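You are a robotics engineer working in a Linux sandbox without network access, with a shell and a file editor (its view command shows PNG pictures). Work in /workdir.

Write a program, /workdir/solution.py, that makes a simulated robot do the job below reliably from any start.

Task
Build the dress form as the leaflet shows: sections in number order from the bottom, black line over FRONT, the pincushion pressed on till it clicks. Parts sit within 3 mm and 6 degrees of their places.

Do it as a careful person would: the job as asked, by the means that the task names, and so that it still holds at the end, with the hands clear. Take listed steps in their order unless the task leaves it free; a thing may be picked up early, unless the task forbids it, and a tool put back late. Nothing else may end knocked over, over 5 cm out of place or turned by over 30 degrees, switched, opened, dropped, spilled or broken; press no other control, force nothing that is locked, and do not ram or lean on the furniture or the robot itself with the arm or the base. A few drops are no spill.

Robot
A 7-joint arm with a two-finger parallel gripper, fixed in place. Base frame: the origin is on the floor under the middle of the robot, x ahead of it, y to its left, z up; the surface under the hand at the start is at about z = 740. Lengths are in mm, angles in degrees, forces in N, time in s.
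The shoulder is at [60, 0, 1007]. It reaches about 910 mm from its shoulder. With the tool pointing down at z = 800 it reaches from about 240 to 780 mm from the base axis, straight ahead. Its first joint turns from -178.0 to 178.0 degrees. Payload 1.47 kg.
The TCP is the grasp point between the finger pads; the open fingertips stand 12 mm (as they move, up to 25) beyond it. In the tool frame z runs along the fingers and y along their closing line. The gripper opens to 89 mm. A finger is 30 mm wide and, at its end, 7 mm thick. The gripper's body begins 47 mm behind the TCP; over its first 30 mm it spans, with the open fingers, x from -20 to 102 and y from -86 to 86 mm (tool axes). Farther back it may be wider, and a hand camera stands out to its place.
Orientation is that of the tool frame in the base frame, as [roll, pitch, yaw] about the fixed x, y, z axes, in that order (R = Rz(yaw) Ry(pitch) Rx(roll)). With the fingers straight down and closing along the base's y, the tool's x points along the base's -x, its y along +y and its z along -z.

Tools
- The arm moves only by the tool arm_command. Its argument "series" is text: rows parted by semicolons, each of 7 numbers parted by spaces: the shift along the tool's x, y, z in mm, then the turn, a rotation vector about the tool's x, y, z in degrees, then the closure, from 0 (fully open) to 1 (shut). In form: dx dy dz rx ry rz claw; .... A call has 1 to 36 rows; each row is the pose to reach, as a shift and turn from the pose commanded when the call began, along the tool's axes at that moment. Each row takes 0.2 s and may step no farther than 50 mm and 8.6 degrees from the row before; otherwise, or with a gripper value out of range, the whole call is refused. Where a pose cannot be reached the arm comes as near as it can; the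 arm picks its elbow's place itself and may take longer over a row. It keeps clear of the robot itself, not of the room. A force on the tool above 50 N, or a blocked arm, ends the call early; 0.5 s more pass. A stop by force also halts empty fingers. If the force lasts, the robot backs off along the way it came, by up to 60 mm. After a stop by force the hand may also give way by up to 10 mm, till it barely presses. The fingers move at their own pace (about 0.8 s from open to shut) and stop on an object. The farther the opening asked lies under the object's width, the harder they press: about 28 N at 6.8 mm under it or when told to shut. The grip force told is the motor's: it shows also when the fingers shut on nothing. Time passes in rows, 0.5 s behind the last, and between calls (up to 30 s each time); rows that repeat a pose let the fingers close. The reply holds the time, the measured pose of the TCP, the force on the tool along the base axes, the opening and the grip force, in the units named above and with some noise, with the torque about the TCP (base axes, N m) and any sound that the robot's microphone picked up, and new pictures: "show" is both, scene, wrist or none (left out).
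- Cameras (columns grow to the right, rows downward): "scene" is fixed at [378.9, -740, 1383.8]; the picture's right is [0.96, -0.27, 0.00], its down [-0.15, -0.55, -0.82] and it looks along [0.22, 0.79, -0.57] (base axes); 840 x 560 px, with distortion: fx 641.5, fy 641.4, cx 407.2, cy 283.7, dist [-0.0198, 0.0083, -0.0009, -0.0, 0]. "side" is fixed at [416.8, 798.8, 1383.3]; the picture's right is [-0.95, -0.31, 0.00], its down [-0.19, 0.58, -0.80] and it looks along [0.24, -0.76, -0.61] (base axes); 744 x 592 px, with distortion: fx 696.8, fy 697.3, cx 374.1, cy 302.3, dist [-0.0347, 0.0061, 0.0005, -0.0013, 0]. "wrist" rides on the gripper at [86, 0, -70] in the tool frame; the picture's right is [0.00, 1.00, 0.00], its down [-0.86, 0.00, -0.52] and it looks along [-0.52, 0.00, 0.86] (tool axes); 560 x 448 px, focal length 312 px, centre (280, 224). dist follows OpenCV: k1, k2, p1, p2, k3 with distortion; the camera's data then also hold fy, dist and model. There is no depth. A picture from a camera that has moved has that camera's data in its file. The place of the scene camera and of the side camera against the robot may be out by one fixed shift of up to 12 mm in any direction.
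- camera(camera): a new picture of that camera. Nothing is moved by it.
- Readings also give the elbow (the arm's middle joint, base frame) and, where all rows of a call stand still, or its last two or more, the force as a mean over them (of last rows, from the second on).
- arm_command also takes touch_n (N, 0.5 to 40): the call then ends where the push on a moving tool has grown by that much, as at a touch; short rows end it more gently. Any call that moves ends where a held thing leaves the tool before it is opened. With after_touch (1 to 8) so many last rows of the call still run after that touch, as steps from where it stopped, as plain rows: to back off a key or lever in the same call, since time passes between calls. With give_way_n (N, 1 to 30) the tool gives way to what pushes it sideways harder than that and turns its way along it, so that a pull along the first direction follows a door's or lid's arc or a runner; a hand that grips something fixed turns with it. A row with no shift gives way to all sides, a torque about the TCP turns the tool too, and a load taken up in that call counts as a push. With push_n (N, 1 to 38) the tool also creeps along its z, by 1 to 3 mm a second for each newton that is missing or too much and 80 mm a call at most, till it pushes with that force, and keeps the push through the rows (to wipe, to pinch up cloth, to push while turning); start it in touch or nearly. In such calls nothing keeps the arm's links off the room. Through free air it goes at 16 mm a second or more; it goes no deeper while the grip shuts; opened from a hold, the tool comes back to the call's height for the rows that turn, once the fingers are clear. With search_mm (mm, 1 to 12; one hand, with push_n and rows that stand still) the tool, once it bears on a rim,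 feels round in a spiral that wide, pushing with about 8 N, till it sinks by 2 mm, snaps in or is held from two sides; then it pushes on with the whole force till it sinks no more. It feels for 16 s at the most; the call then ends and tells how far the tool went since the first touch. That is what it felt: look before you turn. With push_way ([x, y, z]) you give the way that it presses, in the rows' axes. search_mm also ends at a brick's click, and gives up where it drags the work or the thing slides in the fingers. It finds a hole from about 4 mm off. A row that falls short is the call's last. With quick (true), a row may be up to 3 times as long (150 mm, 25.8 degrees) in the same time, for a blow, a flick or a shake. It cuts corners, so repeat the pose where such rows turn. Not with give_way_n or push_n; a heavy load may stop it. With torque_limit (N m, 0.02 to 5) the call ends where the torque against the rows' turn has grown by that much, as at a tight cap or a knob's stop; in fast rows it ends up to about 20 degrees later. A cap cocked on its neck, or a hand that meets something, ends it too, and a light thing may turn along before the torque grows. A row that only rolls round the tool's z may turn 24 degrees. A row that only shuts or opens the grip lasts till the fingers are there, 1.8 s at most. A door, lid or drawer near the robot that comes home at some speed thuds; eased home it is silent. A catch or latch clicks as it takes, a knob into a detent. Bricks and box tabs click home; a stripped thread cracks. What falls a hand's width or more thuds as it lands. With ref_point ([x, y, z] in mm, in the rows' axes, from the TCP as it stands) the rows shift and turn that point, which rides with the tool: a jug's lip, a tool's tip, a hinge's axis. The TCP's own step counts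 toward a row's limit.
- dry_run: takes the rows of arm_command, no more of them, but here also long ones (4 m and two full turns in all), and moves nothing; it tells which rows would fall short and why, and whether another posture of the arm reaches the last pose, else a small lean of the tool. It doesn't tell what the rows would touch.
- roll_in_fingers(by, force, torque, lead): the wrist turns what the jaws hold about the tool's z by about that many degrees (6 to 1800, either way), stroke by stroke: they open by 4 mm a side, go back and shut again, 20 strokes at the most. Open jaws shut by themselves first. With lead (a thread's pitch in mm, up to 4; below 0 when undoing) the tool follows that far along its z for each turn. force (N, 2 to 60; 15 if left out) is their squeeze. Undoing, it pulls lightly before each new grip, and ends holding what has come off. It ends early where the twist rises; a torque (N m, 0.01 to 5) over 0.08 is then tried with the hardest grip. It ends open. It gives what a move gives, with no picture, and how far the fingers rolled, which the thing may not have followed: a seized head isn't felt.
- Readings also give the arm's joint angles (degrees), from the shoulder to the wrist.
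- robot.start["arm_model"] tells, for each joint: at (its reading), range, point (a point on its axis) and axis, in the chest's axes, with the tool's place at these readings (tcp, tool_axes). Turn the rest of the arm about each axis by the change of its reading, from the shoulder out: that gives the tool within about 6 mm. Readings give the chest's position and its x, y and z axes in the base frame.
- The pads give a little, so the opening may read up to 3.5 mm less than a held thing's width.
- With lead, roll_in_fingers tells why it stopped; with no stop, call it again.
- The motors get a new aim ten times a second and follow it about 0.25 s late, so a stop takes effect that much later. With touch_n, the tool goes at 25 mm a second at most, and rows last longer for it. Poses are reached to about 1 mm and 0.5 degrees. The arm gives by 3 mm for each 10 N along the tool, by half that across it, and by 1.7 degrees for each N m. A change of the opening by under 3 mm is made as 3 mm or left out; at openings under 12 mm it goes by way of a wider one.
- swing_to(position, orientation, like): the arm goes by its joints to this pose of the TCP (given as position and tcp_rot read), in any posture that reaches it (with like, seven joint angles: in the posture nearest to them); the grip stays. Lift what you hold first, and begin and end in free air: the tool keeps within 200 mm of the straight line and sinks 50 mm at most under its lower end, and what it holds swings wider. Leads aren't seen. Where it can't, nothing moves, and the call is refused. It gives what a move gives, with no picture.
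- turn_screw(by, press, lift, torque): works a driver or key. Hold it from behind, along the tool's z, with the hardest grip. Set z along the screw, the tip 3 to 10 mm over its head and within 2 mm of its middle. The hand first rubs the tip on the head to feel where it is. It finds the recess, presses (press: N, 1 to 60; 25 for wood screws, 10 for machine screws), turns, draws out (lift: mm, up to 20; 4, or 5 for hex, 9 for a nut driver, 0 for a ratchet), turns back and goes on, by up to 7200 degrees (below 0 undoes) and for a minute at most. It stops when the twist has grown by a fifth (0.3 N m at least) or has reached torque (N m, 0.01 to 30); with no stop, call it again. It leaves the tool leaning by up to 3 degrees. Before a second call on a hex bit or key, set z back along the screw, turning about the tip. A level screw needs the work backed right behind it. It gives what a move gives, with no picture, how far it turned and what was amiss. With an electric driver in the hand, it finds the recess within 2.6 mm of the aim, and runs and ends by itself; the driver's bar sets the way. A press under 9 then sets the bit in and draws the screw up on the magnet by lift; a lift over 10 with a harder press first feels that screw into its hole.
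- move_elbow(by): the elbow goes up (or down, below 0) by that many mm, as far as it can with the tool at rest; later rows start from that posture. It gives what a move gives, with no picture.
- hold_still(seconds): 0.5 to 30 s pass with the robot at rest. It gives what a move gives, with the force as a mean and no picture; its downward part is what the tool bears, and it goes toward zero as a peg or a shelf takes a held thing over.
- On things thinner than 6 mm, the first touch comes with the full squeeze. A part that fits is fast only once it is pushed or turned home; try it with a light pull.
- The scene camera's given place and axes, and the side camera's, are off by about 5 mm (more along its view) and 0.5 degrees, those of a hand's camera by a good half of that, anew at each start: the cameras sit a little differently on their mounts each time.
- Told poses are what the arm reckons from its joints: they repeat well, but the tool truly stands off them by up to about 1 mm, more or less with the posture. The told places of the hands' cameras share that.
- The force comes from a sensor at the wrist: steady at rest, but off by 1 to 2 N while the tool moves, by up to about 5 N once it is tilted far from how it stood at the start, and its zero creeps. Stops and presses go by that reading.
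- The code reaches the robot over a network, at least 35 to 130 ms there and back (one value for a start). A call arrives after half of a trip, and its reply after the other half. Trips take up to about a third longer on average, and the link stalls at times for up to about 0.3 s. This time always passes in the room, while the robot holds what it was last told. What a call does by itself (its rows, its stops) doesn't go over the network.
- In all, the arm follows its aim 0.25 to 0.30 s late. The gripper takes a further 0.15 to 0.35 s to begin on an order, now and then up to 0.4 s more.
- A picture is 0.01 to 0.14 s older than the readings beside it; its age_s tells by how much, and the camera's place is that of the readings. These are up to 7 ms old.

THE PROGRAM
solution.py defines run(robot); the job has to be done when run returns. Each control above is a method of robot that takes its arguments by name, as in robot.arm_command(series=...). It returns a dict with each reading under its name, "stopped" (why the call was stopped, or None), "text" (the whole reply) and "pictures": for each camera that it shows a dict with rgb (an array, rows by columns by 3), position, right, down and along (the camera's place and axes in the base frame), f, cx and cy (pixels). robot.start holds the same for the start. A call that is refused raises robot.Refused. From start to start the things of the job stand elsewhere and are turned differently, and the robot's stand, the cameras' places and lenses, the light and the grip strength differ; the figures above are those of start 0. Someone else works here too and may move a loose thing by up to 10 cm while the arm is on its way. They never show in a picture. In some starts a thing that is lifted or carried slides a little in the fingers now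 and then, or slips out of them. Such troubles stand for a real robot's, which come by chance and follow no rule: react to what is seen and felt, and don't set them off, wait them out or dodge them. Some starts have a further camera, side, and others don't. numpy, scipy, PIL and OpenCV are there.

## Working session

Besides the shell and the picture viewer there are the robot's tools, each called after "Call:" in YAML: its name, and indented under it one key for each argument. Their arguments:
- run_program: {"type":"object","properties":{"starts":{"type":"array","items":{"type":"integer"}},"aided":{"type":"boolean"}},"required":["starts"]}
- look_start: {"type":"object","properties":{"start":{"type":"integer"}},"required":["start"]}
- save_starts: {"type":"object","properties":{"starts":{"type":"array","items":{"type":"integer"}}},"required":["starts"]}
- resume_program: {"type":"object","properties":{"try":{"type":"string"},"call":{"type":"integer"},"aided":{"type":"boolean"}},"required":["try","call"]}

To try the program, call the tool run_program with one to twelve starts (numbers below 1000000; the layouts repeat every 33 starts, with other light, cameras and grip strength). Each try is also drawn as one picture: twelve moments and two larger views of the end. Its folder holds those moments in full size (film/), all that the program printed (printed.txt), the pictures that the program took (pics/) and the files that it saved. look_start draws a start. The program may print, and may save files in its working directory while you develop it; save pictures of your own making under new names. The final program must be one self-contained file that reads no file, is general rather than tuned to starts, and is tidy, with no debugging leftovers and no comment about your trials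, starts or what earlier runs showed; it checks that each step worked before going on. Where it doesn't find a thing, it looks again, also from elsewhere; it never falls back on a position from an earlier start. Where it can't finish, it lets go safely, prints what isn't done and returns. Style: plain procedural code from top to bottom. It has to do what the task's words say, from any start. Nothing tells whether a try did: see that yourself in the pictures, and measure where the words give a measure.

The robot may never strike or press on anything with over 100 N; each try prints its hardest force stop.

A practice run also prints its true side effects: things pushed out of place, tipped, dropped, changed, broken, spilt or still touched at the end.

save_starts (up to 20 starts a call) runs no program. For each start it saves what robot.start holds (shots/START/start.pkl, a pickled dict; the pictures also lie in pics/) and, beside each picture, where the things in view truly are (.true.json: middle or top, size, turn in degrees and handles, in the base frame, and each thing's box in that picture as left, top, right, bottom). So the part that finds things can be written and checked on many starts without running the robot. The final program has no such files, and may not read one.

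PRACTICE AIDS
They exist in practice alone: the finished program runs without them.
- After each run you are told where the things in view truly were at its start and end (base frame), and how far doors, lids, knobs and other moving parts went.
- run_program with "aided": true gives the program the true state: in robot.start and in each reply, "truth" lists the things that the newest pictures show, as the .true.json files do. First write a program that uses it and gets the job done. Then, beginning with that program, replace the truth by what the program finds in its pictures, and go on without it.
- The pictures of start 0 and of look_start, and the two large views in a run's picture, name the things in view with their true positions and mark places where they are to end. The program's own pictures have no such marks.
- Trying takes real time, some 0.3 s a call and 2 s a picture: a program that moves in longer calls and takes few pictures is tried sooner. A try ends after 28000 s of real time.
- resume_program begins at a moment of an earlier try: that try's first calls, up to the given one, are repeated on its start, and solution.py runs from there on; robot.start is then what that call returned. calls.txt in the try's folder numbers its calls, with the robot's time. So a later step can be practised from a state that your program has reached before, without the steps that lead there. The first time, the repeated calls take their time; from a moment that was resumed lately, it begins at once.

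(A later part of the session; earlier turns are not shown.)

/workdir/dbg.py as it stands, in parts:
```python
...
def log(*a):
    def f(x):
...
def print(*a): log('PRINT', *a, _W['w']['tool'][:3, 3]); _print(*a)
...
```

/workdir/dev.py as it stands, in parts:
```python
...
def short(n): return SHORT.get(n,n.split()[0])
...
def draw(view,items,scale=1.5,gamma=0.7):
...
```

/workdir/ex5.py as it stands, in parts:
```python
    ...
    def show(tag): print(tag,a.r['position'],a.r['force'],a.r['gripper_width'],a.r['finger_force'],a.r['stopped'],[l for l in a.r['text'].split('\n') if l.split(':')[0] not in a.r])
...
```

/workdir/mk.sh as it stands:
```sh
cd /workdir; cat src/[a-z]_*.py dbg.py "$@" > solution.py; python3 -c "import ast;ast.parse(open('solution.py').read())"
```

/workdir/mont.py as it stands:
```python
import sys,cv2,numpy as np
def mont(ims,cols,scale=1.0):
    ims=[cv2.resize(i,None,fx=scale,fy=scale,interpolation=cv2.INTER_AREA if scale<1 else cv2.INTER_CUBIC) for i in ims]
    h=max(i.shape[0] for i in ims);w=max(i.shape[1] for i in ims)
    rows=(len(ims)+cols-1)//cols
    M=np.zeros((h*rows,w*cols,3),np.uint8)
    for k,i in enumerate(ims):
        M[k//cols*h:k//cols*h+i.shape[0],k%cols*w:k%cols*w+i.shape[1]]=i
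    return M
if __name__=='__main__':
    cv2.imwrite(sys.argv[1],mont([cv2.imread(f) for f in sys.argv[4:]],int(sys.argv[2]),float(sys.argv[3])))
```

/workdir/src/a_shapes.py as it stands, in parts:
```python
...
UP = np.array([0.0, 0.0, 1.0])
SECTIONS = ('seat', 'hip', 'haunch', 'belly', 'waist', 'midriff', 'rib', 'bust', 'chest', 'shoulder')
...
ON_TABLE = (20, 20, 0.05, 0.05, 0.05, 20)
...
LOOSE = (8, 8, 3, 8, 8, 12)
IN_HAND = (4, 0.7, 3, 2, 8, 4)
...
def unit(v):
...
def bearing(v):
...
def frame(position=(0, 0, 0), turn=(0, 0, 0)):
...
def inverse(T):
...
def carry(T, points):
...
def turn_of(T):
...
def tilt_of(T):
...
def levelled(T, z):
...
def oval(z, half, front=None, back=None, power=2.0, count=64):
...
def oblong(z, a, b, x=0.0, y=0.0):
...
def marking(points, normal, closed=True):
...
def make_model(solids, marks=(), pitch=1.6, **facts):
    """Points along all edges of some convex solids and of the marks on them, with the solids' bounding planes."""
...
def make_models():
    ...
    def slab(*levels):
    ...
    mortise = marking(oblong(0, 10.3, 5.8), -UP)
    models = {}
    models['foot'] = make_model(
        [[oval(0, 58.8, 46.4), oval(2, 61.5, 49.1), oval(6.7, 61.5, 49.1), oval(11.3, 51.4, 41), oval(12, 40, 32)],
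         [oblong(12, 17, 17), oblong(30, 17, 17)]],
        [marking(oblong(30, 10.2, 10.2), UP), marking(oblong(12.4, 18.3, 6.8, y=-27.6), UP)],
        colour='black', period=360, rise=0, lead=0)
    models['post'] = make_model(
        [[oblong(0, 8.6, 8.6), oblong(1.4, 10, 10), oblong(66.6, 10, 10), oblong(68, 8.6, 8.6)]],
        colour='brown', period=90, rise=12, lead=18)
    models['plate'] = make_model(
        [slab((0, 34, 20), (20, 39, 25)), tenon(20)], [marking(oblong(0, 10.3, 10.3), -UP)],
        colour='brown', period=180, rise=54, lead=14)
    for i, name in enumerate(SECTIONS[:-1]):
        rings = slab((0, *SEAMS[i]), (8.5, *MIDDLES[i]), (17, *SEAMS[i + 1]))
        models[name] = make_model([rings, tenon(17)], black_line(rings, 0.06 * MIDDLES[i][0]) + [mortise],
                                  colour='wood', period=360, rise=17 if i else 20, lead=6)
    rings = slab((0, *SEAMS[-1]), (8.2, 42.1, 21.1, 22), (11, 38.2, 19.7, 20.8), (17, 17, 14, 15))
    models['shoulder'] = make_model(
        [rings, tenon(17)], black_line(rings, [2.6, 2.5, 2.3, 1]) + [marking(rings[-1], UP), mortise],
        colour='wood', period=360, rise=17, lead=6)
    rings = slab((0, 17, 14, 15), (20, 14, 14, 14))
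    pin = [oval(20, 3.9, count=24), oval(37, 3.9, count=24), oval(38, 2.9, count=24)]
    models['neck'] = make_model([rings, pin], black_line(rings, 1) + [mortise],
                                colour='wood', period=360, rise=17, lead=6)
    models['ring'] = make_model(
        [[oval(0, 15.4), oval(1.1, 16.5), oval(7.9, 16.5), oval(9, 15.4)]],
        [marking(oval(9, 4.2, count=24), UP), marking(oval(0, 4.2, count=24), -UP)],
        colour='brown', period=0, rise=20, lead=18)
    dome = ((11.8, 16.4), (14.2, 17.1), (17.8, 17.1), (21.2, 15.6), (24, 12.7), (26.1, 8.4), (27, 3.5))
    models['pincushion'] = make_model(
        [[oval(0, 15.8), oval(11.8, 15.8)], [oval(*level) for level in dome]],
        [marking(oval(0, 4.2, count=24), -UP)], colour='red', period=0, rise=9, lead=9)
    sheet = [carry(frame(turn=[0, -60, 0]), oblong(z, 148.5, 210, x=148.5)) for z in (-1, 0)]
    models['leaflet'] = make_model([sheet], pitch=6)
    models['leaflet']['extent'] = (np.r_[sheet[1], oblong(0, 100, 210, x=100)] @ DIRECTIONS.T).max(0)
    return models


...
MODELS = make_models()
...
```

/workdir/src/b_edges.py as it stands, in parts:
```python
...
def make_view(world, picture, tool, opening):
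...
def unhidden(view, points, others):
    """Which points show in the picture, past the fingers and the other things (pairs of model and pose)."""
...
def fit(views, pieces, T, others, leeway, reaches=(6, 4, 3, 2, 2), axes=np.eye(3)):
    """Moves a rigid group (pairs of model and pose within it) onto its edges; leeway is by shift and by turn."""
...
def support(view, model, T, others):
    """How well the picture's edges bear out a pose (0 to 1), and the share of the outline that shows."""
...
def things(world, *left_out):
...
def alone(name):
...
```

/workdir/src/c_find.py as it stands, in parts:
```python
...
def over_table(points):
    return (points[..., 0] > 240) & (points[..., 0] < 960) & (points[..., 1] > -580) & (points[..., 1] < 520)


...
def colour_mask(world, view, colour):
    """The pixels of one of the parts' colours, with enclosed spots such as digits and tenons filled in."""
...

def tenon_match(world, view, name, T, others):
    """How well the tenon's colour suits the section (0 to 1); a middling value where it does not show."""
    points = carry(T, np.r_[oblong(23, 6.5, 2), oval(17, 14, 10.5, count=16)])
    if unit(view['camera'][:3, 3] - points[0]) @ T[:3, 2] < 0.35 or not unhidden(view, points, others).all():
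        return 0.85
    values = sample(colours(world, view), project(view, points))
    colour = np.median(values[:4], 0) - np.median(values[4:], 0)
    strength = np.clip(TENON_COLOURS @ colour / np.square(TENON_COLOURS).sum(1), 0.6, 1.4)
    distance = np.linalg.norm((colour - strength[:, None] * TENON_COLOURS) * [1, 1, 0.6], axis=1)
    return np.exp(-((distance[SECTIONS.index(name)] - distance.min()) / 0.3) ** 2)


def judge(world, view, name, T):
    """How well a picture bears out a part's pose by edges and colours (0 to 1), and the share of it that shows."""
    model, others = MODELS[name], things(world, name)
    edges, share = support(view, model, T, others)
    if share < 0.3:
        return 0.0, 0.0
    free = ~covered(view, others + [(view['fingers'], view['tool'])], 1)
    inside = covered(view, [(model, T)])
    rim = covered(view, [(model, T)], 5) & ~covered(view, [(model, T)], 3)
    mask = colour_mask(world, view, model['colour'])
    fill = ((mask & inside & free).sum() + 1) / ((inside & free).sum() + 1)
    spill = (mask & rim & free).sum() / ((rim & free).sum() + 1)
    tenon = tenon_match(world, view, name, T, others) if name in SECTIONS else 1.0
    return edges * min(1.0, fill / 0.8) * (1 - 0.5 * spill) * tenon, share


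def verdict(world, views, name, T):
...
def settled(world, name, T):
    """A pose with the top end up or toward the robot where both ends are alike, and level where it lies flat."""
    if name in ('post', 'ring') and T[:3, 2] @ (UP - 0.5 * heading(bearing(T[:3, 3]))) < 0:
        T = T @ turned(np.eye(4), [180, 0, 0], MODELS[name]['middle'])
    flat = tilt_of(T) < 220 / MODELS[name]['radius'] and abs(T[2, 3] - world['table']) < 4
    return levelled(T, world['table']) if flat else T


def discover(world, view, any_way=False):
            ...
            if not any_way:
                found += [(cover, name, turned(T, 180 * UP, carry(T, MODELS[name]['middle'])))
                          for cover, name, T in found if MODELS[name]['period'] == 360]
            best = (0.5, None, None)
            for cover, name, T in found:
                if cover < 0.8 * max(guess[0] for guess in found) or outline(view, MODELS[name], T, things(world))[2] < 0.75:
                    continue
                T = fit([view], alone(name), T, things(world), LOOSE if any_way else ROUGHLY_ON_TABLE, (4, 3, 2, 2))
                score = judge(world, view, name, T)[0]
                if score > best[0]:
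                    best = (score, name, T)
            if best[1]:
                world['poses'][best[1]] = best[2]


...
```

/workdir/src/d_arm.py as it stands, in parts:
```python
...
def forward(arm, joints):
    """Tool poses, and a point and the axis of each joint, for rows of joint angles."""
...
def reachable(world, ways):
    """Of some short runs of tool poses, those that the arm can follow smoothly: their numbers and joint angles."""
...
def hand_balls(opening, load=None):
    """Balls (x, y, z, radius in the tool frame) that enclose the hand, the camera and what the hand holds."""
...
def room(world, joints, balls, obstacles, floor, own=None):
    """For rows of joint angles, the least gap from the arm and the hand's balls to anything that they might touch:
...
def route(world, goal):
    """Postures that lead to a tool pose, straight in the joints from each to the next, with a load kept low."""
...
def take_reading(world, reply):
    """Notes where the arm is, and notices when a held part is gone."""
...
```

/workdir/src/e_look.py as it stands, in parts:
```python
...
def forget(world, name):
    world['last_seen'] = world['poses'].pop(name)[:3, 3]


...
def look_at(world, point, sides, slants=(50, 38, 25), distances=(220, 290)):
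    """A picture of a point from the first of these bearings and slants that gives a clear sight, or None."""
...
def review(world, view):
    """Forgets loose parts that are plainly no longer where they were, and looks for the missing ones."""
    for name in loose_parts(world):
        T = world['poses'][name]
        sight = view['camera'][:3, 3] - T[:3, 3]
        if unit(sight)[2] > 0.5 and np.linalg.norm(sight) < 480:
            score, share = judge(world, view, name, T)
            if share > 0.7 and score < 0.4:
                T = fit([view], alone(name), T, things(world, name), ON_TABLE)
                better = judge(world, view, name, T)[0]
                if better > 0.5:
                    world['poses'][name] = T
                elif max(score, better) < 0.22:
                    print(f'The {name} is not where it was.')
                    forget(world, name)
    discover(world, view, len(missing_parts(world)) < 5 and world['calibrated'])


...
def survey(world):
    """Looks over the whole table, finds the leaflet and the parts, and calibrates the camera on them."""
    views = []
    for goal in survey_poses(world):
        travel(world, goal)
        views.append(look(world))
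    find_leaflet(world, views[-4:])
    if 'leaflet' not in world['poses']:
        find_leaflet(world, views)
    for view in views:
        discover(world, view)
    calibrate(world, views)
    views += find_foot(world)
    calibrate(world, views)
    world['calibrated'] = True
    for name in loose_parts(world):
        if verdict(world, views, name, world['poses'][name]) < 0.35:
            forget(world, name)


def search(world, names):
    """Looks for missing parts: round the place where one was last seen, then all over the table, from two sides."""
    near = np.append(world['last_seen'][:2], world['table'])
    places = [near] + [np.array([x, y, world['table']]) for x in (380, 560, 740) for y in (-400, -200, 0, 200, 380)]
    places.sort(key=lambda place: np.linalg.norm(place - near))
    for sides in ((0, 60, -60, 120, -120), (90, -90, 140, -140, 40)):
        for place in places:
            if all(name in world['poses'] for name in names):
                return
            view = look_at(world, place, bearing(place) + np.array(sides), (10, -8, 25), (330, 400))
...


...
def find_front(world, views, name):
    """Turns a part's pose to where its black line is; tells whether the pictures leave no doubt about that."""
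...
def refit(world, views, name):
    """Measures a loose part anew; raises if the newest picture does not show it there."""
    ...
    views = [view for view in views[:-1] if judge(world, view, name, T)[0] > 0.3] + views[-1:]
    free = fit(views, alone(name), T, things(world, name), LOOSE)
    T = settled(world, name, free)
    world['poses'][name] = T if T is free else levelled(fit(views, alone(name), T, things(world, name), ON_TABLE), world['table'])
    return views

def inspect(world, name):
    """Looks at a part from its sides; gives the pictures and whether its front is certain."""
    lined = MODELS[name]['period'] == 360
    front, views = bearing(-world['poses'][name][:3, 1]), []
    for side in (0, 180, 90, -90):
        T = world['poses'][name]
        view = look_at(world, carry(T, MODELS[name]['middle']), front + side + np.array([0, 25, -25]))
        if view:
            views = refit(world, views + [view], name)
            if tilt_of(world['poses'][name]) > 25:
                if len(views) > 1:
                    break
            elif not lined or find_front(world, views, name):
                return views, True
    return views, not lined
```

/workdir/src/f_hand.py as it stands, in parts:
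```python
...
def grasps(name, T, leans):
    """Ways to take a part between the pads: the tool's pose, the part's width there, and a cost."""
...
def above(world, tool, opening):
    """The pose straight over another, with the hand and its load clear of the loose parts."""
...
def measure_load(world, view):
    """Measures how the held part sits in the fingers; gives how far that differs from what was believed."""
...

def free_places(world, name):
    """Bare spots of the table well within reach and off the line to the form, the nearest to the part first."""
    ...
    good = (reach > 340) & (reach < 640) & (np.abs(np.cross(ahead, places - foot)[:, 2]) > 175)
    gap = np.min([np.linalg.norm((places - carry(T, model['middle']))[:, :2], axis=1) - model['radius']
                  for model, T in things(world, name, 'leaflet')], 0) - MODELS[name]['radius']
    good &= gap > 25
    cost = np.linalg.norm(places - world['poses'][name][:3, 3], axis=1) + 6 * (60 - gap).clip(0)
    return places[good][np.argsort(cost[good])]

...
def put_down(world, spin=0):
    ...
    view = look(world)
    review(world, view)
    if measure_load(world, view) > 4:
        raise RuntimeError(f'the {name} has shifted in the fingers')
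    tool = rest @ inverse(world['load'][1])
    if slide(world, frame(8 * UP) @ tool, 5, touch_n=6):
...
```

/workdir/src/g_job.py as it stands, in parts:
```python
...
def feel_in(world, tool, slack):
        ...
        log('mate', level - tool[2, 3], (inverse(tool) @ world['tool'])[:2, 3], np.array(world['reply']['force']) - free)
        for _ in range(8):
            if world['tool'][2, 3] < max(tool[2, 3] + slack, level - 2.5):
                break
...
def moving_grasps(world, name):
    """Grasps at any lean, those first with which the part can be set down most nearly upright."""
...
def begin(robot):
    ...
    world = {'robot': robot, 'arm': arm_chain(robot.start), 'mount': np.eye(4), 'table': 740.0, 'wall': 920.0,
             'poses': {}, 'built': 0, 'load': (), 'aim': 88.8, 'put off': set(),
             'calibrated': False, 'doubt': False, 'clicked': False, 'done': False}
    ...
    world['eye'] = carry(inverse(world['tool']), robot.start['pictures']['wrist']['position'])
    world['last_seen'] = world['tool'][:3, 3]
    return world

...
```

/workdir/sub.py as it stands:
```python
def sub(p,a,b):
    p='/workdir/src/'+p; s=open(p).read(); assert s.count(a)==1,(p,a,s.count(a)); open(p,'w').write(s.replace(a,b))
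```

```bash
cd /workdir; cat > t10.py <<'E'
from dev import *
L=pickle.load(open('runs/016_start16/looks.pkl','rb'))
for l in L:
    if 269<l['call']<372 and 'neck' in l['world']['poses'] and (l['call']<290 or l['call']>355):
        T=l['world']['poses']['neck']; print(l['call'],carry(T,MODELS['neck']['middle']),T[:3,2],T[:3,0],carry(T,MODELS['neck']['corners'])[:,2].min())
l=[l for l in L if l['call']>=369][0]; w=l['world']; T=w['poses']['neck']; print([t for t in l['truth'] if 'form neck' in t['name']])
c=grasps('neck',T,range(-64,65,4)); print(len(c)); print(len(moving_grasps(w,'neck')))
E
python3 t10.py
```

```text
280 [ 564.89 -261.14  755.13] [0.95 0.31 0.  ] [-0.11  0.34  0.93] 737.9285314039544
282 [ 564.89 -261.14  755.13] [0.95 0.31 0.  ] [-0.11  0.34  0.93] 737.9285314039544
284 [ 564.89 -261.14  755.13] [0.95 0.31 0.  ] [-0.11  0.34  0.93] 737.9285314039544
286 [ 564.89 -261.14  755.13] [0.95 0.31 0.  ] [-0.11  0.34  0.93] 737.9285314039544
288 [ 564.89 -261.14  755.13] [0.95 0.31 0.  ] [-0.11  0.34  0.93] 737.9285314039544
356 [ 565.41 -259.59  755.13] [0.96 0.29 0.  ] [-0.1   0.34  0.93] 737.9301493105984
359 [ 565.41 -259.59  755.13] [0.96 0.29 0.  ] [-0.1   0.34  0.93] 737.9301493105984
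361 [ 565.41 -259.59  755.13] [0.96 0.29 0.  ] [-0.1   0.34  0.93] 737.9301493105984
364 [ 565.41 -259.59  755.13] [0.96 0.29 0.  ] [-0.1   0.34  0.93] 737.9301493105984
368 [ 563.22 -258.63  755.84] [ 0.97  0.26 -0.02] [-0.08  0.4   0.91] 739.1131565671093
371 [ 564.46 -260.85  753.85] [ 0.95  0.3  -0.01] [-0.08  0.26  0.96] 736.80008116854
[{'name': 'form neck', 'centre': [565.0, -261.0, 754.0], 'size': [34.0, 29.0, 38.0], 'yaw': 107.0, 'tilt': 90, 'foot_top_z': [738.0, 771.0]}]
330
0
```

```bash
cd /workdir; cat >> t10.py <<'E'
goals=[(tool,above(w,tool,wd+16)) for tool,wd,_ in c]
r=reachable(w,goals); print(len(r))
for i,j in r[::25]:
    way=np.linspace(*j,4); print(c[i][0][:3,2],c[i][0][:3,3],c[i][1],room(w,way,hand_balls(0)[-4:],things(w,'neck'),740,T).min(),room(w,way,hand_balls(c[i][1]+16),things(w,'neck'),740,T).min(), room(w,way,hand_balls(c[i][1]+16),[],740,T).min())
E
python3 t10.py | tail -14
```

```text
0
280
[-0.66 -0.21 -0.72] [ 563.02 -261.22  767.3 ] 30.02107713502693 40.77286266663495 -9.017662735602528 -6.69874767504291
[ 0.79  0.25 -0.56] [ 546.39 -266.52  765.29] 30.02107713502693 14.44578431394541 0.3462083419457258 0.3462083419457258
[-0.39 -0.12 -0.91] [ 557.67 -262.92  767.86] 30.02107713502693 45.12851544454577 1.0177602214802164 1.0177602214802164
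[ 0.51  0.16 -0.85] [ 547.35 -266.22  768.06] 30.021248750055747 55.25373532844287 1.0290227702165566 1.0290227702165566
[ 0.  0. -1.] [ 555.86 -263.52  763.93] 30.021248750055747 71.1601561266167 0.270507124026949 0.270507124026949
[ 0.13  0.04 -0.99] [ 554.26 -264.04  765.78] 30.02133288087697 76.84431607267263 0.634795536372394 0.634795536372394
[ 0.39  0.12 -0.91] [ 549.88 -265.42  767.86] 30.02133288087697 48.99293581244666 1.0177799952940632 1.0177799952940632
[-0.26 -0.08 -0.96] [ 559.52 -262.4   767.09] 30.021358064315166 41.33326667666961 0.8855127966755845 0.8855127966755845
[ 0.71  0.22 -0.67] [ 547.8  -266.08  766.76] 30.021358064315166 29.662609485162875 -37.43625579860691 -14.820847539634883
[-0.61 -0.19 -0.77] [ 562.05 -261.63  767.69] 30.02131493329199 46.06295598679881 -6.548060777965226 0.9190370760289852
[ 0.83  0.26 -0.5 ] [ 546.   -266.64  764.36] 30.02131493329199 6.113817769074103 0.13337232807327837 0.13337232807327837
[-0.45 -0.14 -0.88] [ 558.79 -262.65  768.03] 30.02131493329199 43.68729990083784 1.0385997825698041 1.0385997825698041
```

```bash
cd /workdir; grep -n -B6 -A8 "seat is not" runs/016_start8/log.txt | cut -c1-170; grep -h "mate\|feel" runs/016*/log.txt | awk '$3=="feel"' | wc -l; grep -c feel runs/016*/log.txt; grep -h "seated\|load\|form" runs/016*/log.txt | awk '{k=$3" "$4; if(!(k in m)||$5<m[k])m[k]=$5} END{for(k in m)printf "%s %s; ",k,m[k]}'
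```

```text
16-119 201 grasp ring 0.00 [820.41 275.72 740.65] [0.51 0.16 -0.85] 0.53 32.96 36.07
17-131 220 load ring 0.51 [0.24 0.40 -0.26] [-0.02 -1.65 -0.14]
18-131 220 rest ring [560.00 320.00 740.65] 0.00 33.65
19-134 224 load ring 0.74 [-0.65 -0.17 0.15] [0.17 0.21 0.34]
20-140 236 aside pincushion
21-144 243 grasp pincushion 0.00 [750.27 -33.22 740.65] [0.07 -0.02 -1.00] 0.07 34.09 -8.54
22:147 249 PRINT The seat is not where it was. [749.10 -32.80 844.90]
23-158 264 load pincushion 0.94 [-0.21 0.49 -0.48] [-0.05 0.55 -0.09]
24-158 264 rest pincushion [640.00 -140.00 740.65] 0.00 3.05
25-160 267 load pincushion 0.93 [0.04 -0.09 0.08] [0.12 -0.12 -0.05]
26-161 271 PRINT Trouble: something is in the way under the pincushion [640.50 -139.10 791.20]
27-163 274 load pincushion 0.92 [-0.13 0.16 0.12] [0.14 -0.27 -0.17]
28-163 274 rest pincushion [380.00 -160.00 740.65] 0.00 3.46
29-166 278 load pincushion 0.92 [0.14 -0.09 0.09] [0.08 -0.17 -0.15]
30-188 311 load post 0.63 [-0.63 0.36 0.74] [-0.09 0.52 -0.87]
67
runs/016_start10/log.txt:9
runs/016_start11/log.txt:2
runs/016_start12/log.txt:2
runs/016_start14/log.txt:3
runs/016_start16/log.txt:15
runs/016_start19/log.txt:13
runs/016_start3/log.txt:7
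runs/016_start4/log.txt:0
runs/016_start6/log.txt:11
runs/016_start8/log.txt:5
seated bust 0.83; form belly 0.55; load belly 0.81; seated seat 0.82; load post 0.53; form hip 0.80; form shoulder 0.63; form haunch 0.58; seated hip 0.84; TRUEMOVE form neck; seated pincushion 0.79; seated waist 0.58; form ring 0.43; form neck 0.73; seated chest 0.79; load waist 0.76; PRINT The dress; seated ring 0.52; seated neck 0.71; load chest 0.49; form midriff 0.70; form post 0.66; seated shoulder 0.68; load shoulder 0.55; load rib 0.71; seated midriff 0.64; load haunch 0.74; load seat 0.71; seated plate 0.84; load bust 0.67; load midriff 0.69; load ring 0.48; form waist 0.49; seated belly 0.60; load pincushion 0.70; form chest 0.75; load hip 0.73; seated post 0.63; form rib 0.76; form bust 0.82; seated rib 0.80; seated haunch 0.68; form seat 0.67; form plate 0.83; load plate 0.63; form foot 0.79; load neck 0.72; 
```

```bash
cd /workdir; cat > rv.py <<'E'
from dev import *
import os
def snap(run,call):
    """world snapshot and view at the last look <= call"""
    L=pickle.load(open(f'runs/{run}/looks.pkl','rb')); files=sorted((f for f in os.listdir(f'runs/{run}/pics') if f.endswith('wrist.png')),key=lambda f:int(f.split('_')[0]))
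    files=files[len(files)-len(L):]
    k=max(i for i,l in enumerate(L) if l['call']<=call); l=L[k]; w=l['world']
    w['truth']={short(t['name']):t for t in l['truth'] or []}
    pic=dict(l['pic'],rgb=cv2.imread(f'runs/{run}/pics/{files[k]}')[...,::-1])
    return w,make_view(w,pic,l['tool'],l['opening'])
if __name__=='__main__':
    ims=[]
    for c in sys.argv[2:]:
        w,v=snap(sys.argv[1],int(c)); ims.append(draw(v,things(w),1.25))
    cv2.imwrite('v/a.png',mont(ims,2))
E
cat > t10.py <<'E'
from rv import *
w,v=snap('016_start8',147); T=w['poses']['seat']; print(T[:3,3],bearing(T[:3,0]),w['truth']['seat'],judge(w,v,'seat',T),support(v,MODELS['seat'],T,things(w,'seat')),tenon_match(w,v,'seat',T,things(w,'seat')))
im=draw(v,things(w),1.25); m=cv2.resize((colour_mask(w,v,'wood')*255).astype(np.uint8),None,fx=1.25,fy=1.25)
cv2.imwrite('v/a.png',mont([im,cv2.cvtColor(m,cv2.COLOR_GRAY2BGR)],2))
E
python3 t10.py
```

```text
[ 649.39 -124.9   740.65] -80.89928040462051 {'name': 'seat section', 'centre': [651.0, -123.0, 751.0], 'size': [84.0, 54.0, 23.0], 'yaw': -81.0, 'tilt': 0, 'foot_top_z': [740.0, 763.0]} (np.float64(0.02425911186485202), np.float64(0.7947019867549668)) (np.float64(0.6169679095957932), np.float64(0.7947019867549668)) 0.039319892473411444
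```

View /workdir/v/a.png

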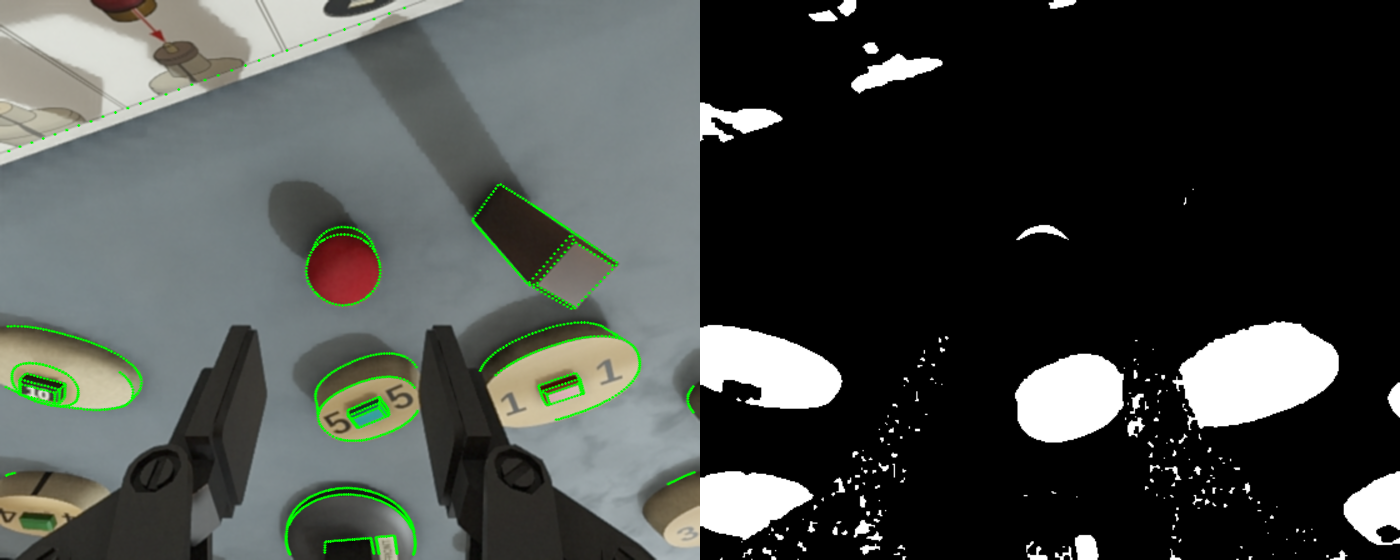

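```bash
cd /workdir; for s in 10 19 6 3; do echo == $s; grep "feel\|mate\|seated" runs/016_start$s/log.txt | grep -B1 -A1 feel | grep -v "^--" | cut -d' ' -f3-11 | cut -c1-70; done
```

```text
== 10
mate 15.99 [-0.46 0.66] [0.20 0.10 0.50]
feel 15.89 [-0.57 0.57] [0.20 0.40 2.90] [0.02 0.01
feel 15.59 [-0.91 0.21] [-1.10 1.60 6.60] [0.05 0.06
feel 15.59 [-0.91 0.21] [-0.60 2.00 7.20] [0.08 0.06
feel 15.49 [-1.08 0.43] [-0.50 1.50 8.40] [0.01 0.03
feel 15.39 [-1.18 0.44] [-1.40 1.60 10.60] [0.01 0.05
feel 15.29 [-1.36 0.57] [-0.20 0.60 9.60] [-0.06 0.02
feel 9.59 [-1.55 1.37] [2.80 -0.80 0.50] [-0.02 -0.15
mate 1.39 [-1.73 1.86] [2.80 -2.20 -1.30]
mate 4.52 [0.77 0.81] [0.10 0.30 0.10]
feel 3.22 [-0.01 0.20] [0.10 0.10 0.00] [-0.02 0.01
feel 1.92 [0.00 0.31] [0.00 0.10 0.10] [-0.02 -0.01
seated haunch 0.77 [-0.48 0.90 0.52] [0.49 0.28 -0.12]
== 19
mate 15.23 [0.29 0.59] [-0.40 0.10 0.70]
feel 15.23 [0.32 0.68] [-0.80 0.00 2.90] [0.07 -0.14
feel 15.23 [0.38 0.87] [-2.30 0.10 6.30] [0.09 -0.08
feel 15.23 [0.35 0.78] [-0.70 -0.20 6.90] [0.08 -0.06
feel 15.23 [0.45 0.75] [-1.50 -0.20 8.70] [0.09 -0.04
feel 15.23 [0.35 0.78] [-0.60 0.20 9.70] [0.16 -0.01
feel 15.23 [0.38 0.87] [-1.50 0.30 11.50] [0.15 0.01
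feel 15.23 [0.38 0.87] [-1.50 0.20 11.40] [0.17 0.00
feel 15.23 [0.29 0.59] [1.40 0.40 8.60] [0.07 -0.08
mate 14.79 [-1.40 1.08] [-0.60 -0.50 0.30]
feel 14.79 [-1.20 0.70] [-0.10 -1.80 2.40] [-0.06 -0.07
feel 14.69 [-1.36 0.86] [-2.00 -1.50 6.00] [-0.03 -0.03
feel 10.29 [-1.71 -0.24] [1.30 -0.10 -0.40] [-0.02 -0.12
mate -0.21 [-1.26 -0.25] [1.30 -0.60 -1.00]
mate 3.60 [0.60 0.42] [0.20 0.50 0.40]
feel 2.80 [0.38 0.38] [0.40 0.40 0.10] [-0.02 -0.01
feel 1.60 [0.43 0.57] [0.30 0.00 0.30] [0.04 -0.03
seated seat 0.82 [-0.73 -0.34 1.22] [0.04 1.03 0.18]
== 6
mate 16.20 [0.33 -0.50] [-0.30 0.10 0.30]
feel 16.20 [0.33 -0.50] [-1.00 0.00 2.80] [0.05 0.00
feel 16.00 [0.06 -0.38] [-1.70 0.40 5.60] [0.09 -0.02
feel 15.90 [-0.08 -0.43] [-2.60 0.50 7.80] [0.07 -0.01
feel 15.60 [-0.61 -0.42] [-3.30 -0.70 9.00] [0.08 -0.02
feel 15.50 [-0.57 -0.33] [-3.60 0.10 10.00] [0.09 0.02
feel 15.40 [-0.98 -0.27] [-1.00 -0.60 8.70] [0.09 -0.10
feel 15.30 [-0.99 -0.04] [-2.30 0.30 11.10] [0.15 -0.07
feel 9.40 [-1.76 0.58] [2.90 -0.60 0.00] [0.04 -0.23
mate 16.30 [0.12 0.13] [-0.20 0.30 0.40]
feel 16.30 [0.12 0.13] [-0.90 0.30 2.80] [-0.01 -0.04
feel 15.70 [-0.33 -0.44] [-2.40 -0.40 5.70] [0.02 -0.03
feel 11.20 [-1.45 -0.09] [1.70 0.40 -0.40] [0.02 -0.14
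mate -1.10 [-1.20 -0.24] [-0.60 0.00 2.70]
== 3
mate 14.63 [-1.14 0.12] [0.90 0.00 -0.50]
feel 13.63 [-1.24 0.02] [0.20 -0.10 0.10] [0.09 -0.03
feel 12.43 [-1.20 0.22] [0.50 -0.10 0.00] [0.07 0.01
feel 10.83 [-1.20 0.01] [0.30 0.10 0.30] [0.04 0.00
mate -1.07 [-1.04 -0.26] [0.00 0.80 0.90]
mate 12.59 [0.31 0.54] [-0.10 -0.80 0.60]
feel 12.49 [0.20 0.45] [-0.40 -0.50 2.90] [0.00 0.04
feel 12.39 [0.22 0.65] [-1.40 -0.90 6.10] [0.02 0.12
feel 12.29 [0.10 0.46] [-1.30 -0.70 6.90] [0.04 0.14
feel 6.79 [-0.62 -0.52] [0.10 -0.30 -0.10] [0.06 -0.03
mate -0.21 [-0.74 -0.36] [0.10 -0.40 0.50]
```

```bash
cd /workdir; cat > stat1.py <<'E'
import glob,re,numpy as np,sys
np.set_printoptions(precision=2,suppress=True)
first={};mate={}
for f in sorted(glob.glob('runs/0*/log.txt')):
    if f[5:8]<sys.argv[1]: continue
    L=[l.split() for l in open(f) if l.strip()]; prev=None; cur=None
    for k,l in enumerate(L):
        nums=lambda a:[float(x.strip('[]')) for x in a]
        if l[2]=='load':
            cur=l[3]
            if len(l)>=11 and L[k-1][2] in('grasp','seated','rest','aside','check') and L[k-1][2]!='rest': first.setdefault(cur,[]).append(nums(l[5:11]))
        if l[2] in('mate','feel'): last=nums(l[3:6])
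        if l[2]=='seated': mate.setdefault(cur,[]).append(last)
for n in first:
    a=np.array(first[n]); m=np.array(mate.get(n,[[0,0,0]])); print('%-10s'%n,len(a),np.median(a,0),a.std(0)[:3],'mate',np.median(m,0),m.std(0))
E
python3 stat1.py 015
```

```text
post       5 [-0.74 -0.04  0.86  0.06  0.22 -0.05] [0.68 0.18 0.39] mate [-0.99 -1.04 -0.01] [0.74 0.67 0.6 ]
shoulder   14 [ 0.07  0.06 -0.25  0.11  0.04 -0.01] [0.12 0.34 0.26] mate [-1.03  0.35  0.1 ] [0.27 0.47 0.36]
neck       21 [-0.18 -0.09  0.28  0.04 -0.19  0.25] [0.39 0.23 0.3 ] mate [-1.35  0.17  0.22] [0.45 0.29 0.38]
ring       23 [-1.31  0.01  1.24 -0.07  0.02  0.  ] [0.61 0.23 0.54] mate [-2.44 -0.01 -0.38] [0.34 0.49 0.46]
pincushion 23 [-0.7   0.11  0.73 -0.03  0.04 -0.06] [0.32 0.32 0.38] mate [-0.1   0.21 -0.32] [0.52 0.57 0.42]
plate      13 [-0.33 -0.04  0.37 -0.04 -0.15  0.04] [0.26 0.26 0.19] mate [-0.4   0.06 -0.14] [0.34 0.4  0.38]
rib        19 [ 0.18 -0.01  0.07  0.05 -0.01 -0.11] [0.35 0.32 0.32] mate [-0.47  0.19  0.24] [0.25 0.42 0.46]
seat       12 [ 0.17  0.05 -0.07  0.11 -0.08  0.09] [0.25 0.17 0.19] mate [-0.1   0.29  0.38] [0.53 0.35 0.44]
hip        11 [ 0.04  0.   -0.08  0.01  0.13 -0.16] [0.28 0.18 0.26] mate [0.   0.17 0.03] [0.25 0.3  0.43]
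haunch     10 [ 0.22  0.06 -0.15 -0.06  0.21 -0.01] [0.28 0.27 0.2 ] mate [0.01 0.09 0.24] [0.61 0.41 0.5 ]
belly      12 [ 0.08  0.15 -0.17  0.01  0.01 -0.18] [0.28 0.28 0.22] mate [ 0.07  0.33 -0.04] [0.5  0.41 0.35]
waist      12 [ 0.13  0.   -0.2  -0.03  0.24  0.07] [0.21 0.32 0.2 ] mate [-0.1   0.26 -0.12] [0.18 0.57 0.52]
midriff    12 [-0.01  0.12  0.03 -0.17  0.02 -0.05] [0.32 0.22 0.25] mate [-0.22  0.15  0.01] [0.27 0.41 0.48]
bust       12 [0.1  0.1  0.15 0.08 0.01 0.03] [0.19 0.31 0.26] mate [-0.47  0.15 -0.07] [0.29 0.46 0.4 ]
chest      11 [ 0.37 -0.25 -0.07  0.23  0.22  0.08] [0.22 0.68 0.13] mate [-0.52  0.2   0.13] [0.6  0.34 0.31]
```

```bash
cd /workdir; cat > t15.py <<'E'
from dev import *
import os
def log(*a): pass
def cases(names,since='015'):
    out=[]
    for d in sorted(glob.glob('runs/0*')):
        if d[5:8]<since: continue
        L=pickle.load(open(d+'/looks.pkl','rb')); files=sorted((f for f in os.listdir(d+'/pics') if f.endswith('wrist.png')),key=lambda f:int(f.split('_')[0])); files=files[len(files)-len(L):]
        for k,l in enumerate(L):
            w=l['world']
            if w['load'] and w['load'][0] in names and not L[k-1]['world']['load']:
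                out.append((w['load'],make_view(w,dict(l['pic'],rgb=cv2.imread(d+'/pics/'+files[k])[...,::-1]),l['tool'],l['opening'])))
    return out
def ev(C,name,model):
    r=[]
    for (n,off),v in C:
        if n!=name: continue
        T=v['tool']@off
        for _ in range(2): T=fit([v],[(model,np.eye(4))],T,[],IN_HAND,(8,5,3,2,2),v['tool'][:3,:3])
        o=inverse(v['tool'])@T; r.append(np.r_[o[:3,3]-off[:3,3],turn_of(o@inverse(off)),support(v,model,T,[])[0]])
    return len(r),np.median(r,0),np.std(r,0)[:6]
C=cases(('post','ring','pincushion','plate'))
for h,c in ((10,1.4),(9.9,1.4),(9.8,1.4),(10,1.0),(9.9,1.0),(9.9,1.8)):
    print('post',h,c,*ev(C,'post',make_model([[oblong(0,h-c,h-c),oblong(c,h,h),oblong(68-c,h,h),oblong(68,h-c,h-c)]])))
for r,c in ((16.5,1.1),(16.25,1.1),(16.1,1.1),(16.25,0.7),(16.5,1.6),(16.0,0.6)):
    print('ring',r,c,*ev(C,'ring',make_model([[oval(0,r-c),oval(c,r),oval(9-c,r),oval(9,r-c)]],[marking(oval(9,4.2,count=24),UP),marking(oval(0,4.2,count=24),-UP)])))
dome=((11.8,16.4),(14.2,17.1),(17.8,17.1),(21.2,15.6),(24,12.7),(26.1,8.4),(27,3.5))
for s in (1,0.99,0.98):
    print('pin',s,*ev(C,'pincushion',make_model([[oval(0,15.8*s),oval(11.8,15.8*s)],[oval(z,r*s) for z,r in dome]])))
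E
python3 t15.py
```

```text
post 10 1.4 18 [-1.   -0.08  1.39  0.09  0.48  0.11  0.64] [0.75 0.34 0.53 1.   0.24 1.44]
post 9.9 1.4 18 [-0.62 -0.05  0.73  0.12  0.2  -0.06  0.61] [0.77 0.34 0.51 0.92 0.24 1.37]
post 9.8 1.4 18 [-0.08 -0.06  0.14  0.11 -0.08 -0.1   0.59] [0.83 0.33 0.46 0.91 0.32 1.33]
post 10 1.0 18 [-1.78 -0.02  2.39  0.07  0.82  0.16  0.65] [0.54 0.4  0.95 1.25 0.79 1.75]
post 9.9 1.0 18 [-1.34 -0.08  1.86  0.13  0.51  0.15  0.63] [0.49 0.38 0.84 1.18 0.74 1.64]
post 9.9 1.8 18 [-0.05 -0.03  0.34  0.15  0.34 -0.04  0.54] [0.93 0.34 0.56 0.86 0.64 1.33]
ring 16.5 1.1 23 [-1.42  0.03  1.32 -0.09 -0.08  0.03  0.71] [0.63 0.24 0.53 0.26 1.67 0.29]
ring 16.25 1.1 23 [-0.31  0.01  0.17 -0.11 -0.28  0.05  0.72] [0.62 0.24 0.55 0.28 1.43 0.32]
ring 16.1 1.1 23 [ 0.41  0.   -0.55 -0.09 -0.32  0.03  0.72] [0.65 0.25 0.59 0.3  1.18 0.31]
ring 16.25 0.7 23 [-0.66  0.02  0.79 -0.07  1.25  0.08  0.66] [0.72 0.25 0.66 0.29 3.01 0.34]
ring 16.5 1.6 23 [-0.58  0.04  0.29 -0.08 -1.33 -0.01  0.64] [0.69 0.25 0.54 0.27 1.28 0.3 ]
ring 16.0 0.6 23 [ 0.47  0.04 -0.46 -0.12  1.91  0.05  0.65] [0.75 0.27 0.68 0.33 2.93 0.42]
pin 1 24 [-0.68  0.13  0.74 -0.01  0.04 -0.12  0.84] [0.33 0.55 0.45 1.52 0.33 0.42]
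pin 0.99 24 [-0.02  0.12  0.12 -0.02 -0.02 -0.15  0.82] [0.33 0.55 0.45 1.49 0.32 0.54]
pin 0.98 24 [ 0.64  0.11 -0.48 -0.04 -0.09 -0.26  0.8 ] [0.33 0.56 0.44 1.48 0.31 0.61]
```

```bash
cd /workdir; python3 - <<'E'
from sub import sub
sub('a_shapes.py',"[[oblong(0, 8.6, 8.6), oblong(1.4, 10, 10), oblong(66.6, 10, 10), oblong(68, 8.6, 8.6)]]","[[oblong(0, 8.4, 8.4), oblong(1.4, 9.8, 9.8), oblong(66.6, 9.8, 9.8), oblong(68, 8.4, 8.4)]]")
sub('a_shapes.py',"[[oval(0, 15.4), oval(1.1, 16.5), oval(7.9, 16.5), oval(9, 15.4)]]","[[oval(0, 15.1), oval(1.1, 16.2), oval(7.9, 16.2), oval(9, 15.1)]]")
sub('a_shapes.py',"dome = ((11.8, 16.4), (14.2, 17.1), (17.8, 17.1), (21.2, 15.6), (24, 12.7), (26.1, 8.4), (27, 3.5))","dome = ((11.8, 16.2), (14.2, 16.9), (17.8, 16.9), (21.2, 15.4), (24, 12.6), (26.1, 8.3), (27, 3.5))")
sub('a_shapes.py',"[oval(0, 15.8), oval(11.8, 15.8)]","[oval(0, 15.6), oval(11.8, 15.6)]")
sub('a_shapes.py',"slab((0, 34, 20), (20, 39, 25))","slab((0, 33.9, 19.9), (20, 38.9, 24.9))")
# shape and identity apart
sub('c_find.py','''def tenon_match(world, view, name, T, others):
    """How well the tenon's colour suits the section (0 to 1); a middling value where it does not show."""
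    points = carry(T, np.r_[oblong(23, 6.5, 2), oval(17, 14, 10.5, count=16)])
    if unit(view['camera'][:3, 3] - points[0]) @ T[:3, 2] < 0.35 or not unhidden(view, points, others).all():
        return 0.85
''','''def tenon_match(world, view, name, T, unseen=0.85):
    """How well the tenon's colour suits a section's number (0 to 1), or a given value where it does not show."""
    if name not in SECTIONS:
        return 1.0
    points = carry(T, np.r_[oblong(23, 6.5, 2), oval(17, 14, 10.5, count=16)])
    if unit(view['camera'][:3, 3] - points[0]) @ T[:3, 2] < 0.35 or not unhidden(view, points, things(world, name)).all():
        return unseen
''')
sub('c_find.py','''    tenon = tenon_match(world, view, name, T, others) if name in SECTIONS else 1.0
    return edges * min(1.0, fill / 0.8) * (1 - 0.5 * spill) * tenon, share
''','''    return edges * min(1.0, fill / 0.8) * (1 - 0.5 * spill), share
''')
sub('c_find.py',"score = judge(world, view, name, T)[0]\n                if score > best[0]:","score = judge(world, view, name, T)[0] * tenon_match(world, view, name, T)\n                if score > best[0]:")
sub('c_find.py',"world['poses'][best[1]] = best[2]","world['poses'][best[1]] = settled(world, *best[1:]) if any_way else best[2]")
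sub('c_find.py','''    return levelled(T, world['table']) if flat else T
''','''    sunk = max(0, world['table'] - carry(T, MODELS[name]['corners'])[:, 2].min())
    return levelled(T, world['table']) if flat else frame(sunk * UP) @ T
''')
sub('e_look.py','''        if verdict(world, views, name, world['poses'][name]) < 0.35:
            forget(world, name)
''','''        T = world['poses'][name]
        if verdict(world, views, name, T) < 0.35 or max(tenon_match(world, view, name, T, 0) for view in views) < 0.5:
            forget(world, name)
''')
sub('e_look.py','''    free = fit(views, alone(name), T, things(world, name), LOOSE)
    T = settled(world, name, free)
    world['poses'][name] = T if T is free else levelled(fit(views, alone(name), T, things(world, name), ON_TABLE), world['table'])
''','''    T = settled(world, name, fit(views, alone(name), T, things(world, name), LOOSE))
    if tilt_of(T) < 0.1:
        T = levelled(fit(views, alone(name), T, things(world, name), ON_TABLE), T[2, 3])
    world['poses'][name] = T
''')
sub('e_look.py','''    """Looks at a part from its sides; gives the pictures and whether its front is certain."""
    lined = MODELS[name]['period'] == 360
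    front, views = bearing(-world['poses'][name][:3, 1]), []
    for side in (0, 180, 90, -90):
        T = world['poses'][name]
        view = look_at(world, carry(T, MODELS[name]['middle']), front + side + np.array([0, 25, -25]))
        if view:
            views = refit(world, views + [view], name)
            if tilt_of(world['poses'][name]) > 25:
                if len(views) > 1:
                    break
            elif not lined or find_front(world, views, name):
                return views, True
    return views, not lined
''','''    """Looks at a part from its sides; gives the pictures and whether its front and its number are certain."""
    front, views, match = bearing(-world['poses'][name][:3, 1]), [], 1
    for side in (0, 180, 90, -90):
        place = carry(world['poses'][name], MODELS[name]['middle'])
        view = look_at(world, place, front + side + np.array([0, 25, -25]))
        if view:
            views = refit(world, views + [view], name)
            match = max(tenon_match(world, view, name, world['poses'][name], 0) for view in views)
            if tilt_of(world['poses'][name]) > 25:
                if len(views) > 1:
                    return views, False
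            elif (MODELS[name]['period'] < 360 or find_front(world, views, name)) and match > 0.4:
                return views, True
    if len(views) > 2 and match < 0.1:
        forget(world, name)
        raise RuntimeError(f'the section that was taken for the {name} is another')
    return views, False
''')
# where missing parts were last seen
sub('e_look.py',"    world['last_seen'] = world['poses'].pop(name)[:3, 3]","    world['last_seen'][name] = world['poses'].pop(name)")
sub('e_look.py',"""    near = np.append(world['last_seen'][:2], world['table'])
    places = [near] + [np.array([x, y, world['table']]) for x in (380, 560, 740) for y in (-400, -200, 0, 200, 380)]
    places.sort(key=lambda place: np.linalg.norm(place - near))
""","""    near = [world['last_seen'][name][:2, 3] for name in names if name in world['last_seen']]
    places = near + [np.array([x, y]) for x in (330, 540, 750) for y in (-400, -200, 0, 200, 380)]
    places = [np.append(place, world['table']) for place in places]
    places.sort(key=lambda place: min(np.linalg.norm(place[:2] - other) for other in near or [0]))
""")
sub('g_job.py',"    world['last_seen'] = world['tool'][:3, 3]\n","")
sub('g_job.py',"'poses': {}, 'built': 0,","'poses': {}, 'last_seen': {}, 'built': 0,")
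sub('c_find.py',"(points[..., 0] > 240)","(points[..., 0] > 195)")
sub('f_hand.py','''def free_places(world, name):''','''def elbow_room(world, name, places):
    """The gap that a part would have to the others, missing ones counted where they were last seen."""
    poses = {other: T for other, T in {**world['last_seen'], **world['poses']}.items() if other not in (name, 'leaflet')}
    return np.min([np.linalg.norm((places - carry(T, MODELS[other]['middle']))[..., :2], axis=-1) - MODELS[other]['radius']
                   for other, T in poses.items()], 0) - MODELS[name]['radius']


def free_places(world, name):''')
sub('f_hand.py','''    gap = np.min([np.linalg.norm((places - carry(T, model['middle']))[:, :2], axis=1) - model['radius']
                  for model, T in things(world, name, 'leaflet')], 0) - MODELS[name]['radius']
    good &= gap > 25
    cost = np.linalg.norm(places - world['poses'][name][:3, 3], axis=1) + 6 * (60 - gap).clip(0)
''','''    gap = elbow_room(world, name, places)
    good &= gap > 25
    cost = np.linalg.norm(places - world['poses'][name][:3, 3], axis=1) + 6 * (60 - gap).clip(0)
    cost += 2 * (400 - places[:, 0]).clip(0)
''')
sub('f_hand.py','''    review(world, view)
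    if measure_load(world, view) > 4:''','''    review(world, view)
    if elbow_room(world, name, rest[:3, 3]) < 10:
        raise RuntimeError(f'the spot for the {name} is no longer free')
    if measure_load(world, view) > 4:''')
sub('g_job.py',"""        for _ in range(8):
            if world['tool']""","""        for _ in range(10):
            if world['tool']""")
E
grep -n "last_seen\|judge(" src/*.py | cut -c1-150
```

```text
src/c_find.py:69:def judge(world, view, name, T):
src/c_find.py:85:    scores, shares = np.array([judge(world, view, name, T) for view in views]).T
src/c_find.py:158:                score = judge(world, view, name, T)[0] * tenon_match(world, view, name, T)
src/e_look.py:6:    world['last_seen'][name] = world['poses'].pop(name)
src/e_look.py:48:            score, share = judge(world, view, name, T)
src/e_look.py:51:                better = judge(world, view, name, T)[0]
src/e_look.py:90:    scores = [judge(world, view, 'foot', fit([view], alone('foot'), T, others, ROUGHLY_ON_TABLE))[0] for view in views]
src/e_look.py:123:    near = [world['last_seen'][name][:2, 3] for name in names if name in world['last_seen']]
src/e_look.py:176:    views = [view for view in views[:-1] if judge(world, view, name, T)[0] > 0.3] + views[-1:]
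src/f_hand.py:145:    poses = {other: T for other, T in {**world['last_seen'], **world['poses']}.items() if other not in (name, 'leaflet')}
src/g_job.py:152:    scores = [min(judge(world, view, name, T)[0] for view in views) for T in found]
src/g_job.py:286:             'poses': {}, 'last_seen': {}, 'built': 0, 'load': (), 'aim': 88.8, 'put off': set(),
```

```bash
cd /workdir; cat > x_drop.py <<'E'

_rng = np.random.default_rng(int(time.time() * 1000) % 2**31)
_D = dict(done=set(), due=None)
def _drop(world):
    name = world['load'][0]; _D['due'] = None; _D['done'].add(name)
    r = world['robot']; shut = np.clip(1 - world['aim'] / 88.8, 0, 1); wide = np.clip(1 - (world['opening'] + 8) / 88.8, 0, 1)
    near = np.linalg.norm((world['tool'] - world['poses']['foot'])[:2, 3]) < 120
    v = np.r_[_rng.normal(0, 2 if near else 8, 2), -3, _rng.uniform(-2, 2) if near else _rng.uniform(-4, 4), _rng.uniform(-6, 6), 0]
    rows = [(*(v * k), c) for k, c in ((1, shut), (2, wide), (3, wide), (4, wide), (4, wide), (4, wide), (4, wide), (3, wide), (2, shut), (1, shut), (0, shut), (0, shut))]
    log('DROP', name, world['tool'][:3, 3], 'near' if near else '')
    take_reading(world, r.arm_command(series='; '.join(' '.join('%.3f' % x for x in row) for row in rows)))
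_pick = pick
def pick(world, name, grasp, views):
    _pick(world, name, grasp, views)
    _D['due'] = _rng.choice([0, 1, 1, 2, 2]) if name not in _D['done'] and _rng.random() < (0.3 if name in SECTIONS else 0.5) else None
    if _D['due'] == 0: _drop(world)
_travel = travel
def travel(world, goal):
    if world['load'] and _D['due'] == 1:
        path = route(world, goal); k = _rng.uniform(0.2, 0.9) * (len(path) - 1); i = int(k)
        _travel(world, forward(world['arm'], (path[i] + (k - i) * (path[i + 1] - path[i]))[None])[0][0]); _drop(world)
    _travel(world, goal)
    if world['load'] and _D['due'] == 2: _drop(world)
E
cat > sumlog.sh <<'E'
for d in /workdir/runs/$1*; do echo "== $(basename $d)"; grep -h "DROP\|PRINT\|CRASH\|REFUSED\|ontop" $d/log.txt | sed 's/PRINT //; s/\.[0-9][0-9]//g' | cut -c1-${2:-100}; done
E
sh mk.sh x_drop.py; python3 t11.py | grep rest
```

```text
Traceback (most recent call last):
  File "/workdir/t11.py", line 18, in <module>
    t=time.time(); r=resting_pose(w,0); tool=r@inverse(w['load'][1]); print('  rest',r[:3,3],tilt_of(r),tool[:3,2],tool[:3,3],postures(w['arm'],tool)[0],time.time()-t)
                     ~~~~~~~~~~~~^^^^^
  File "/workdir/src/f_hand.py", line 180, in resting_pose
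    places, obstacles = free_places(world, name), things(world, name)
                        ~~~~~~~~~~~^^^^^^^^^^^^^
  File "/workdir/src/f_hand.py", line 156, in free_places
    gap = elbow_room(world, name, places)
  File "/workdir/src/f_hand.py", line 145, in elbow_room
    poses = {other: T for other, T in {**world['last_seen'], **world['poses']}.items() if other not in (name, 'leaflet')}
                                      ^^^^^^^^^^^^^^^^^^^^^^^^^^^^^^^^^^^^^^^^
TypeError: 'numpy.ndarray' object is not a mapping
```

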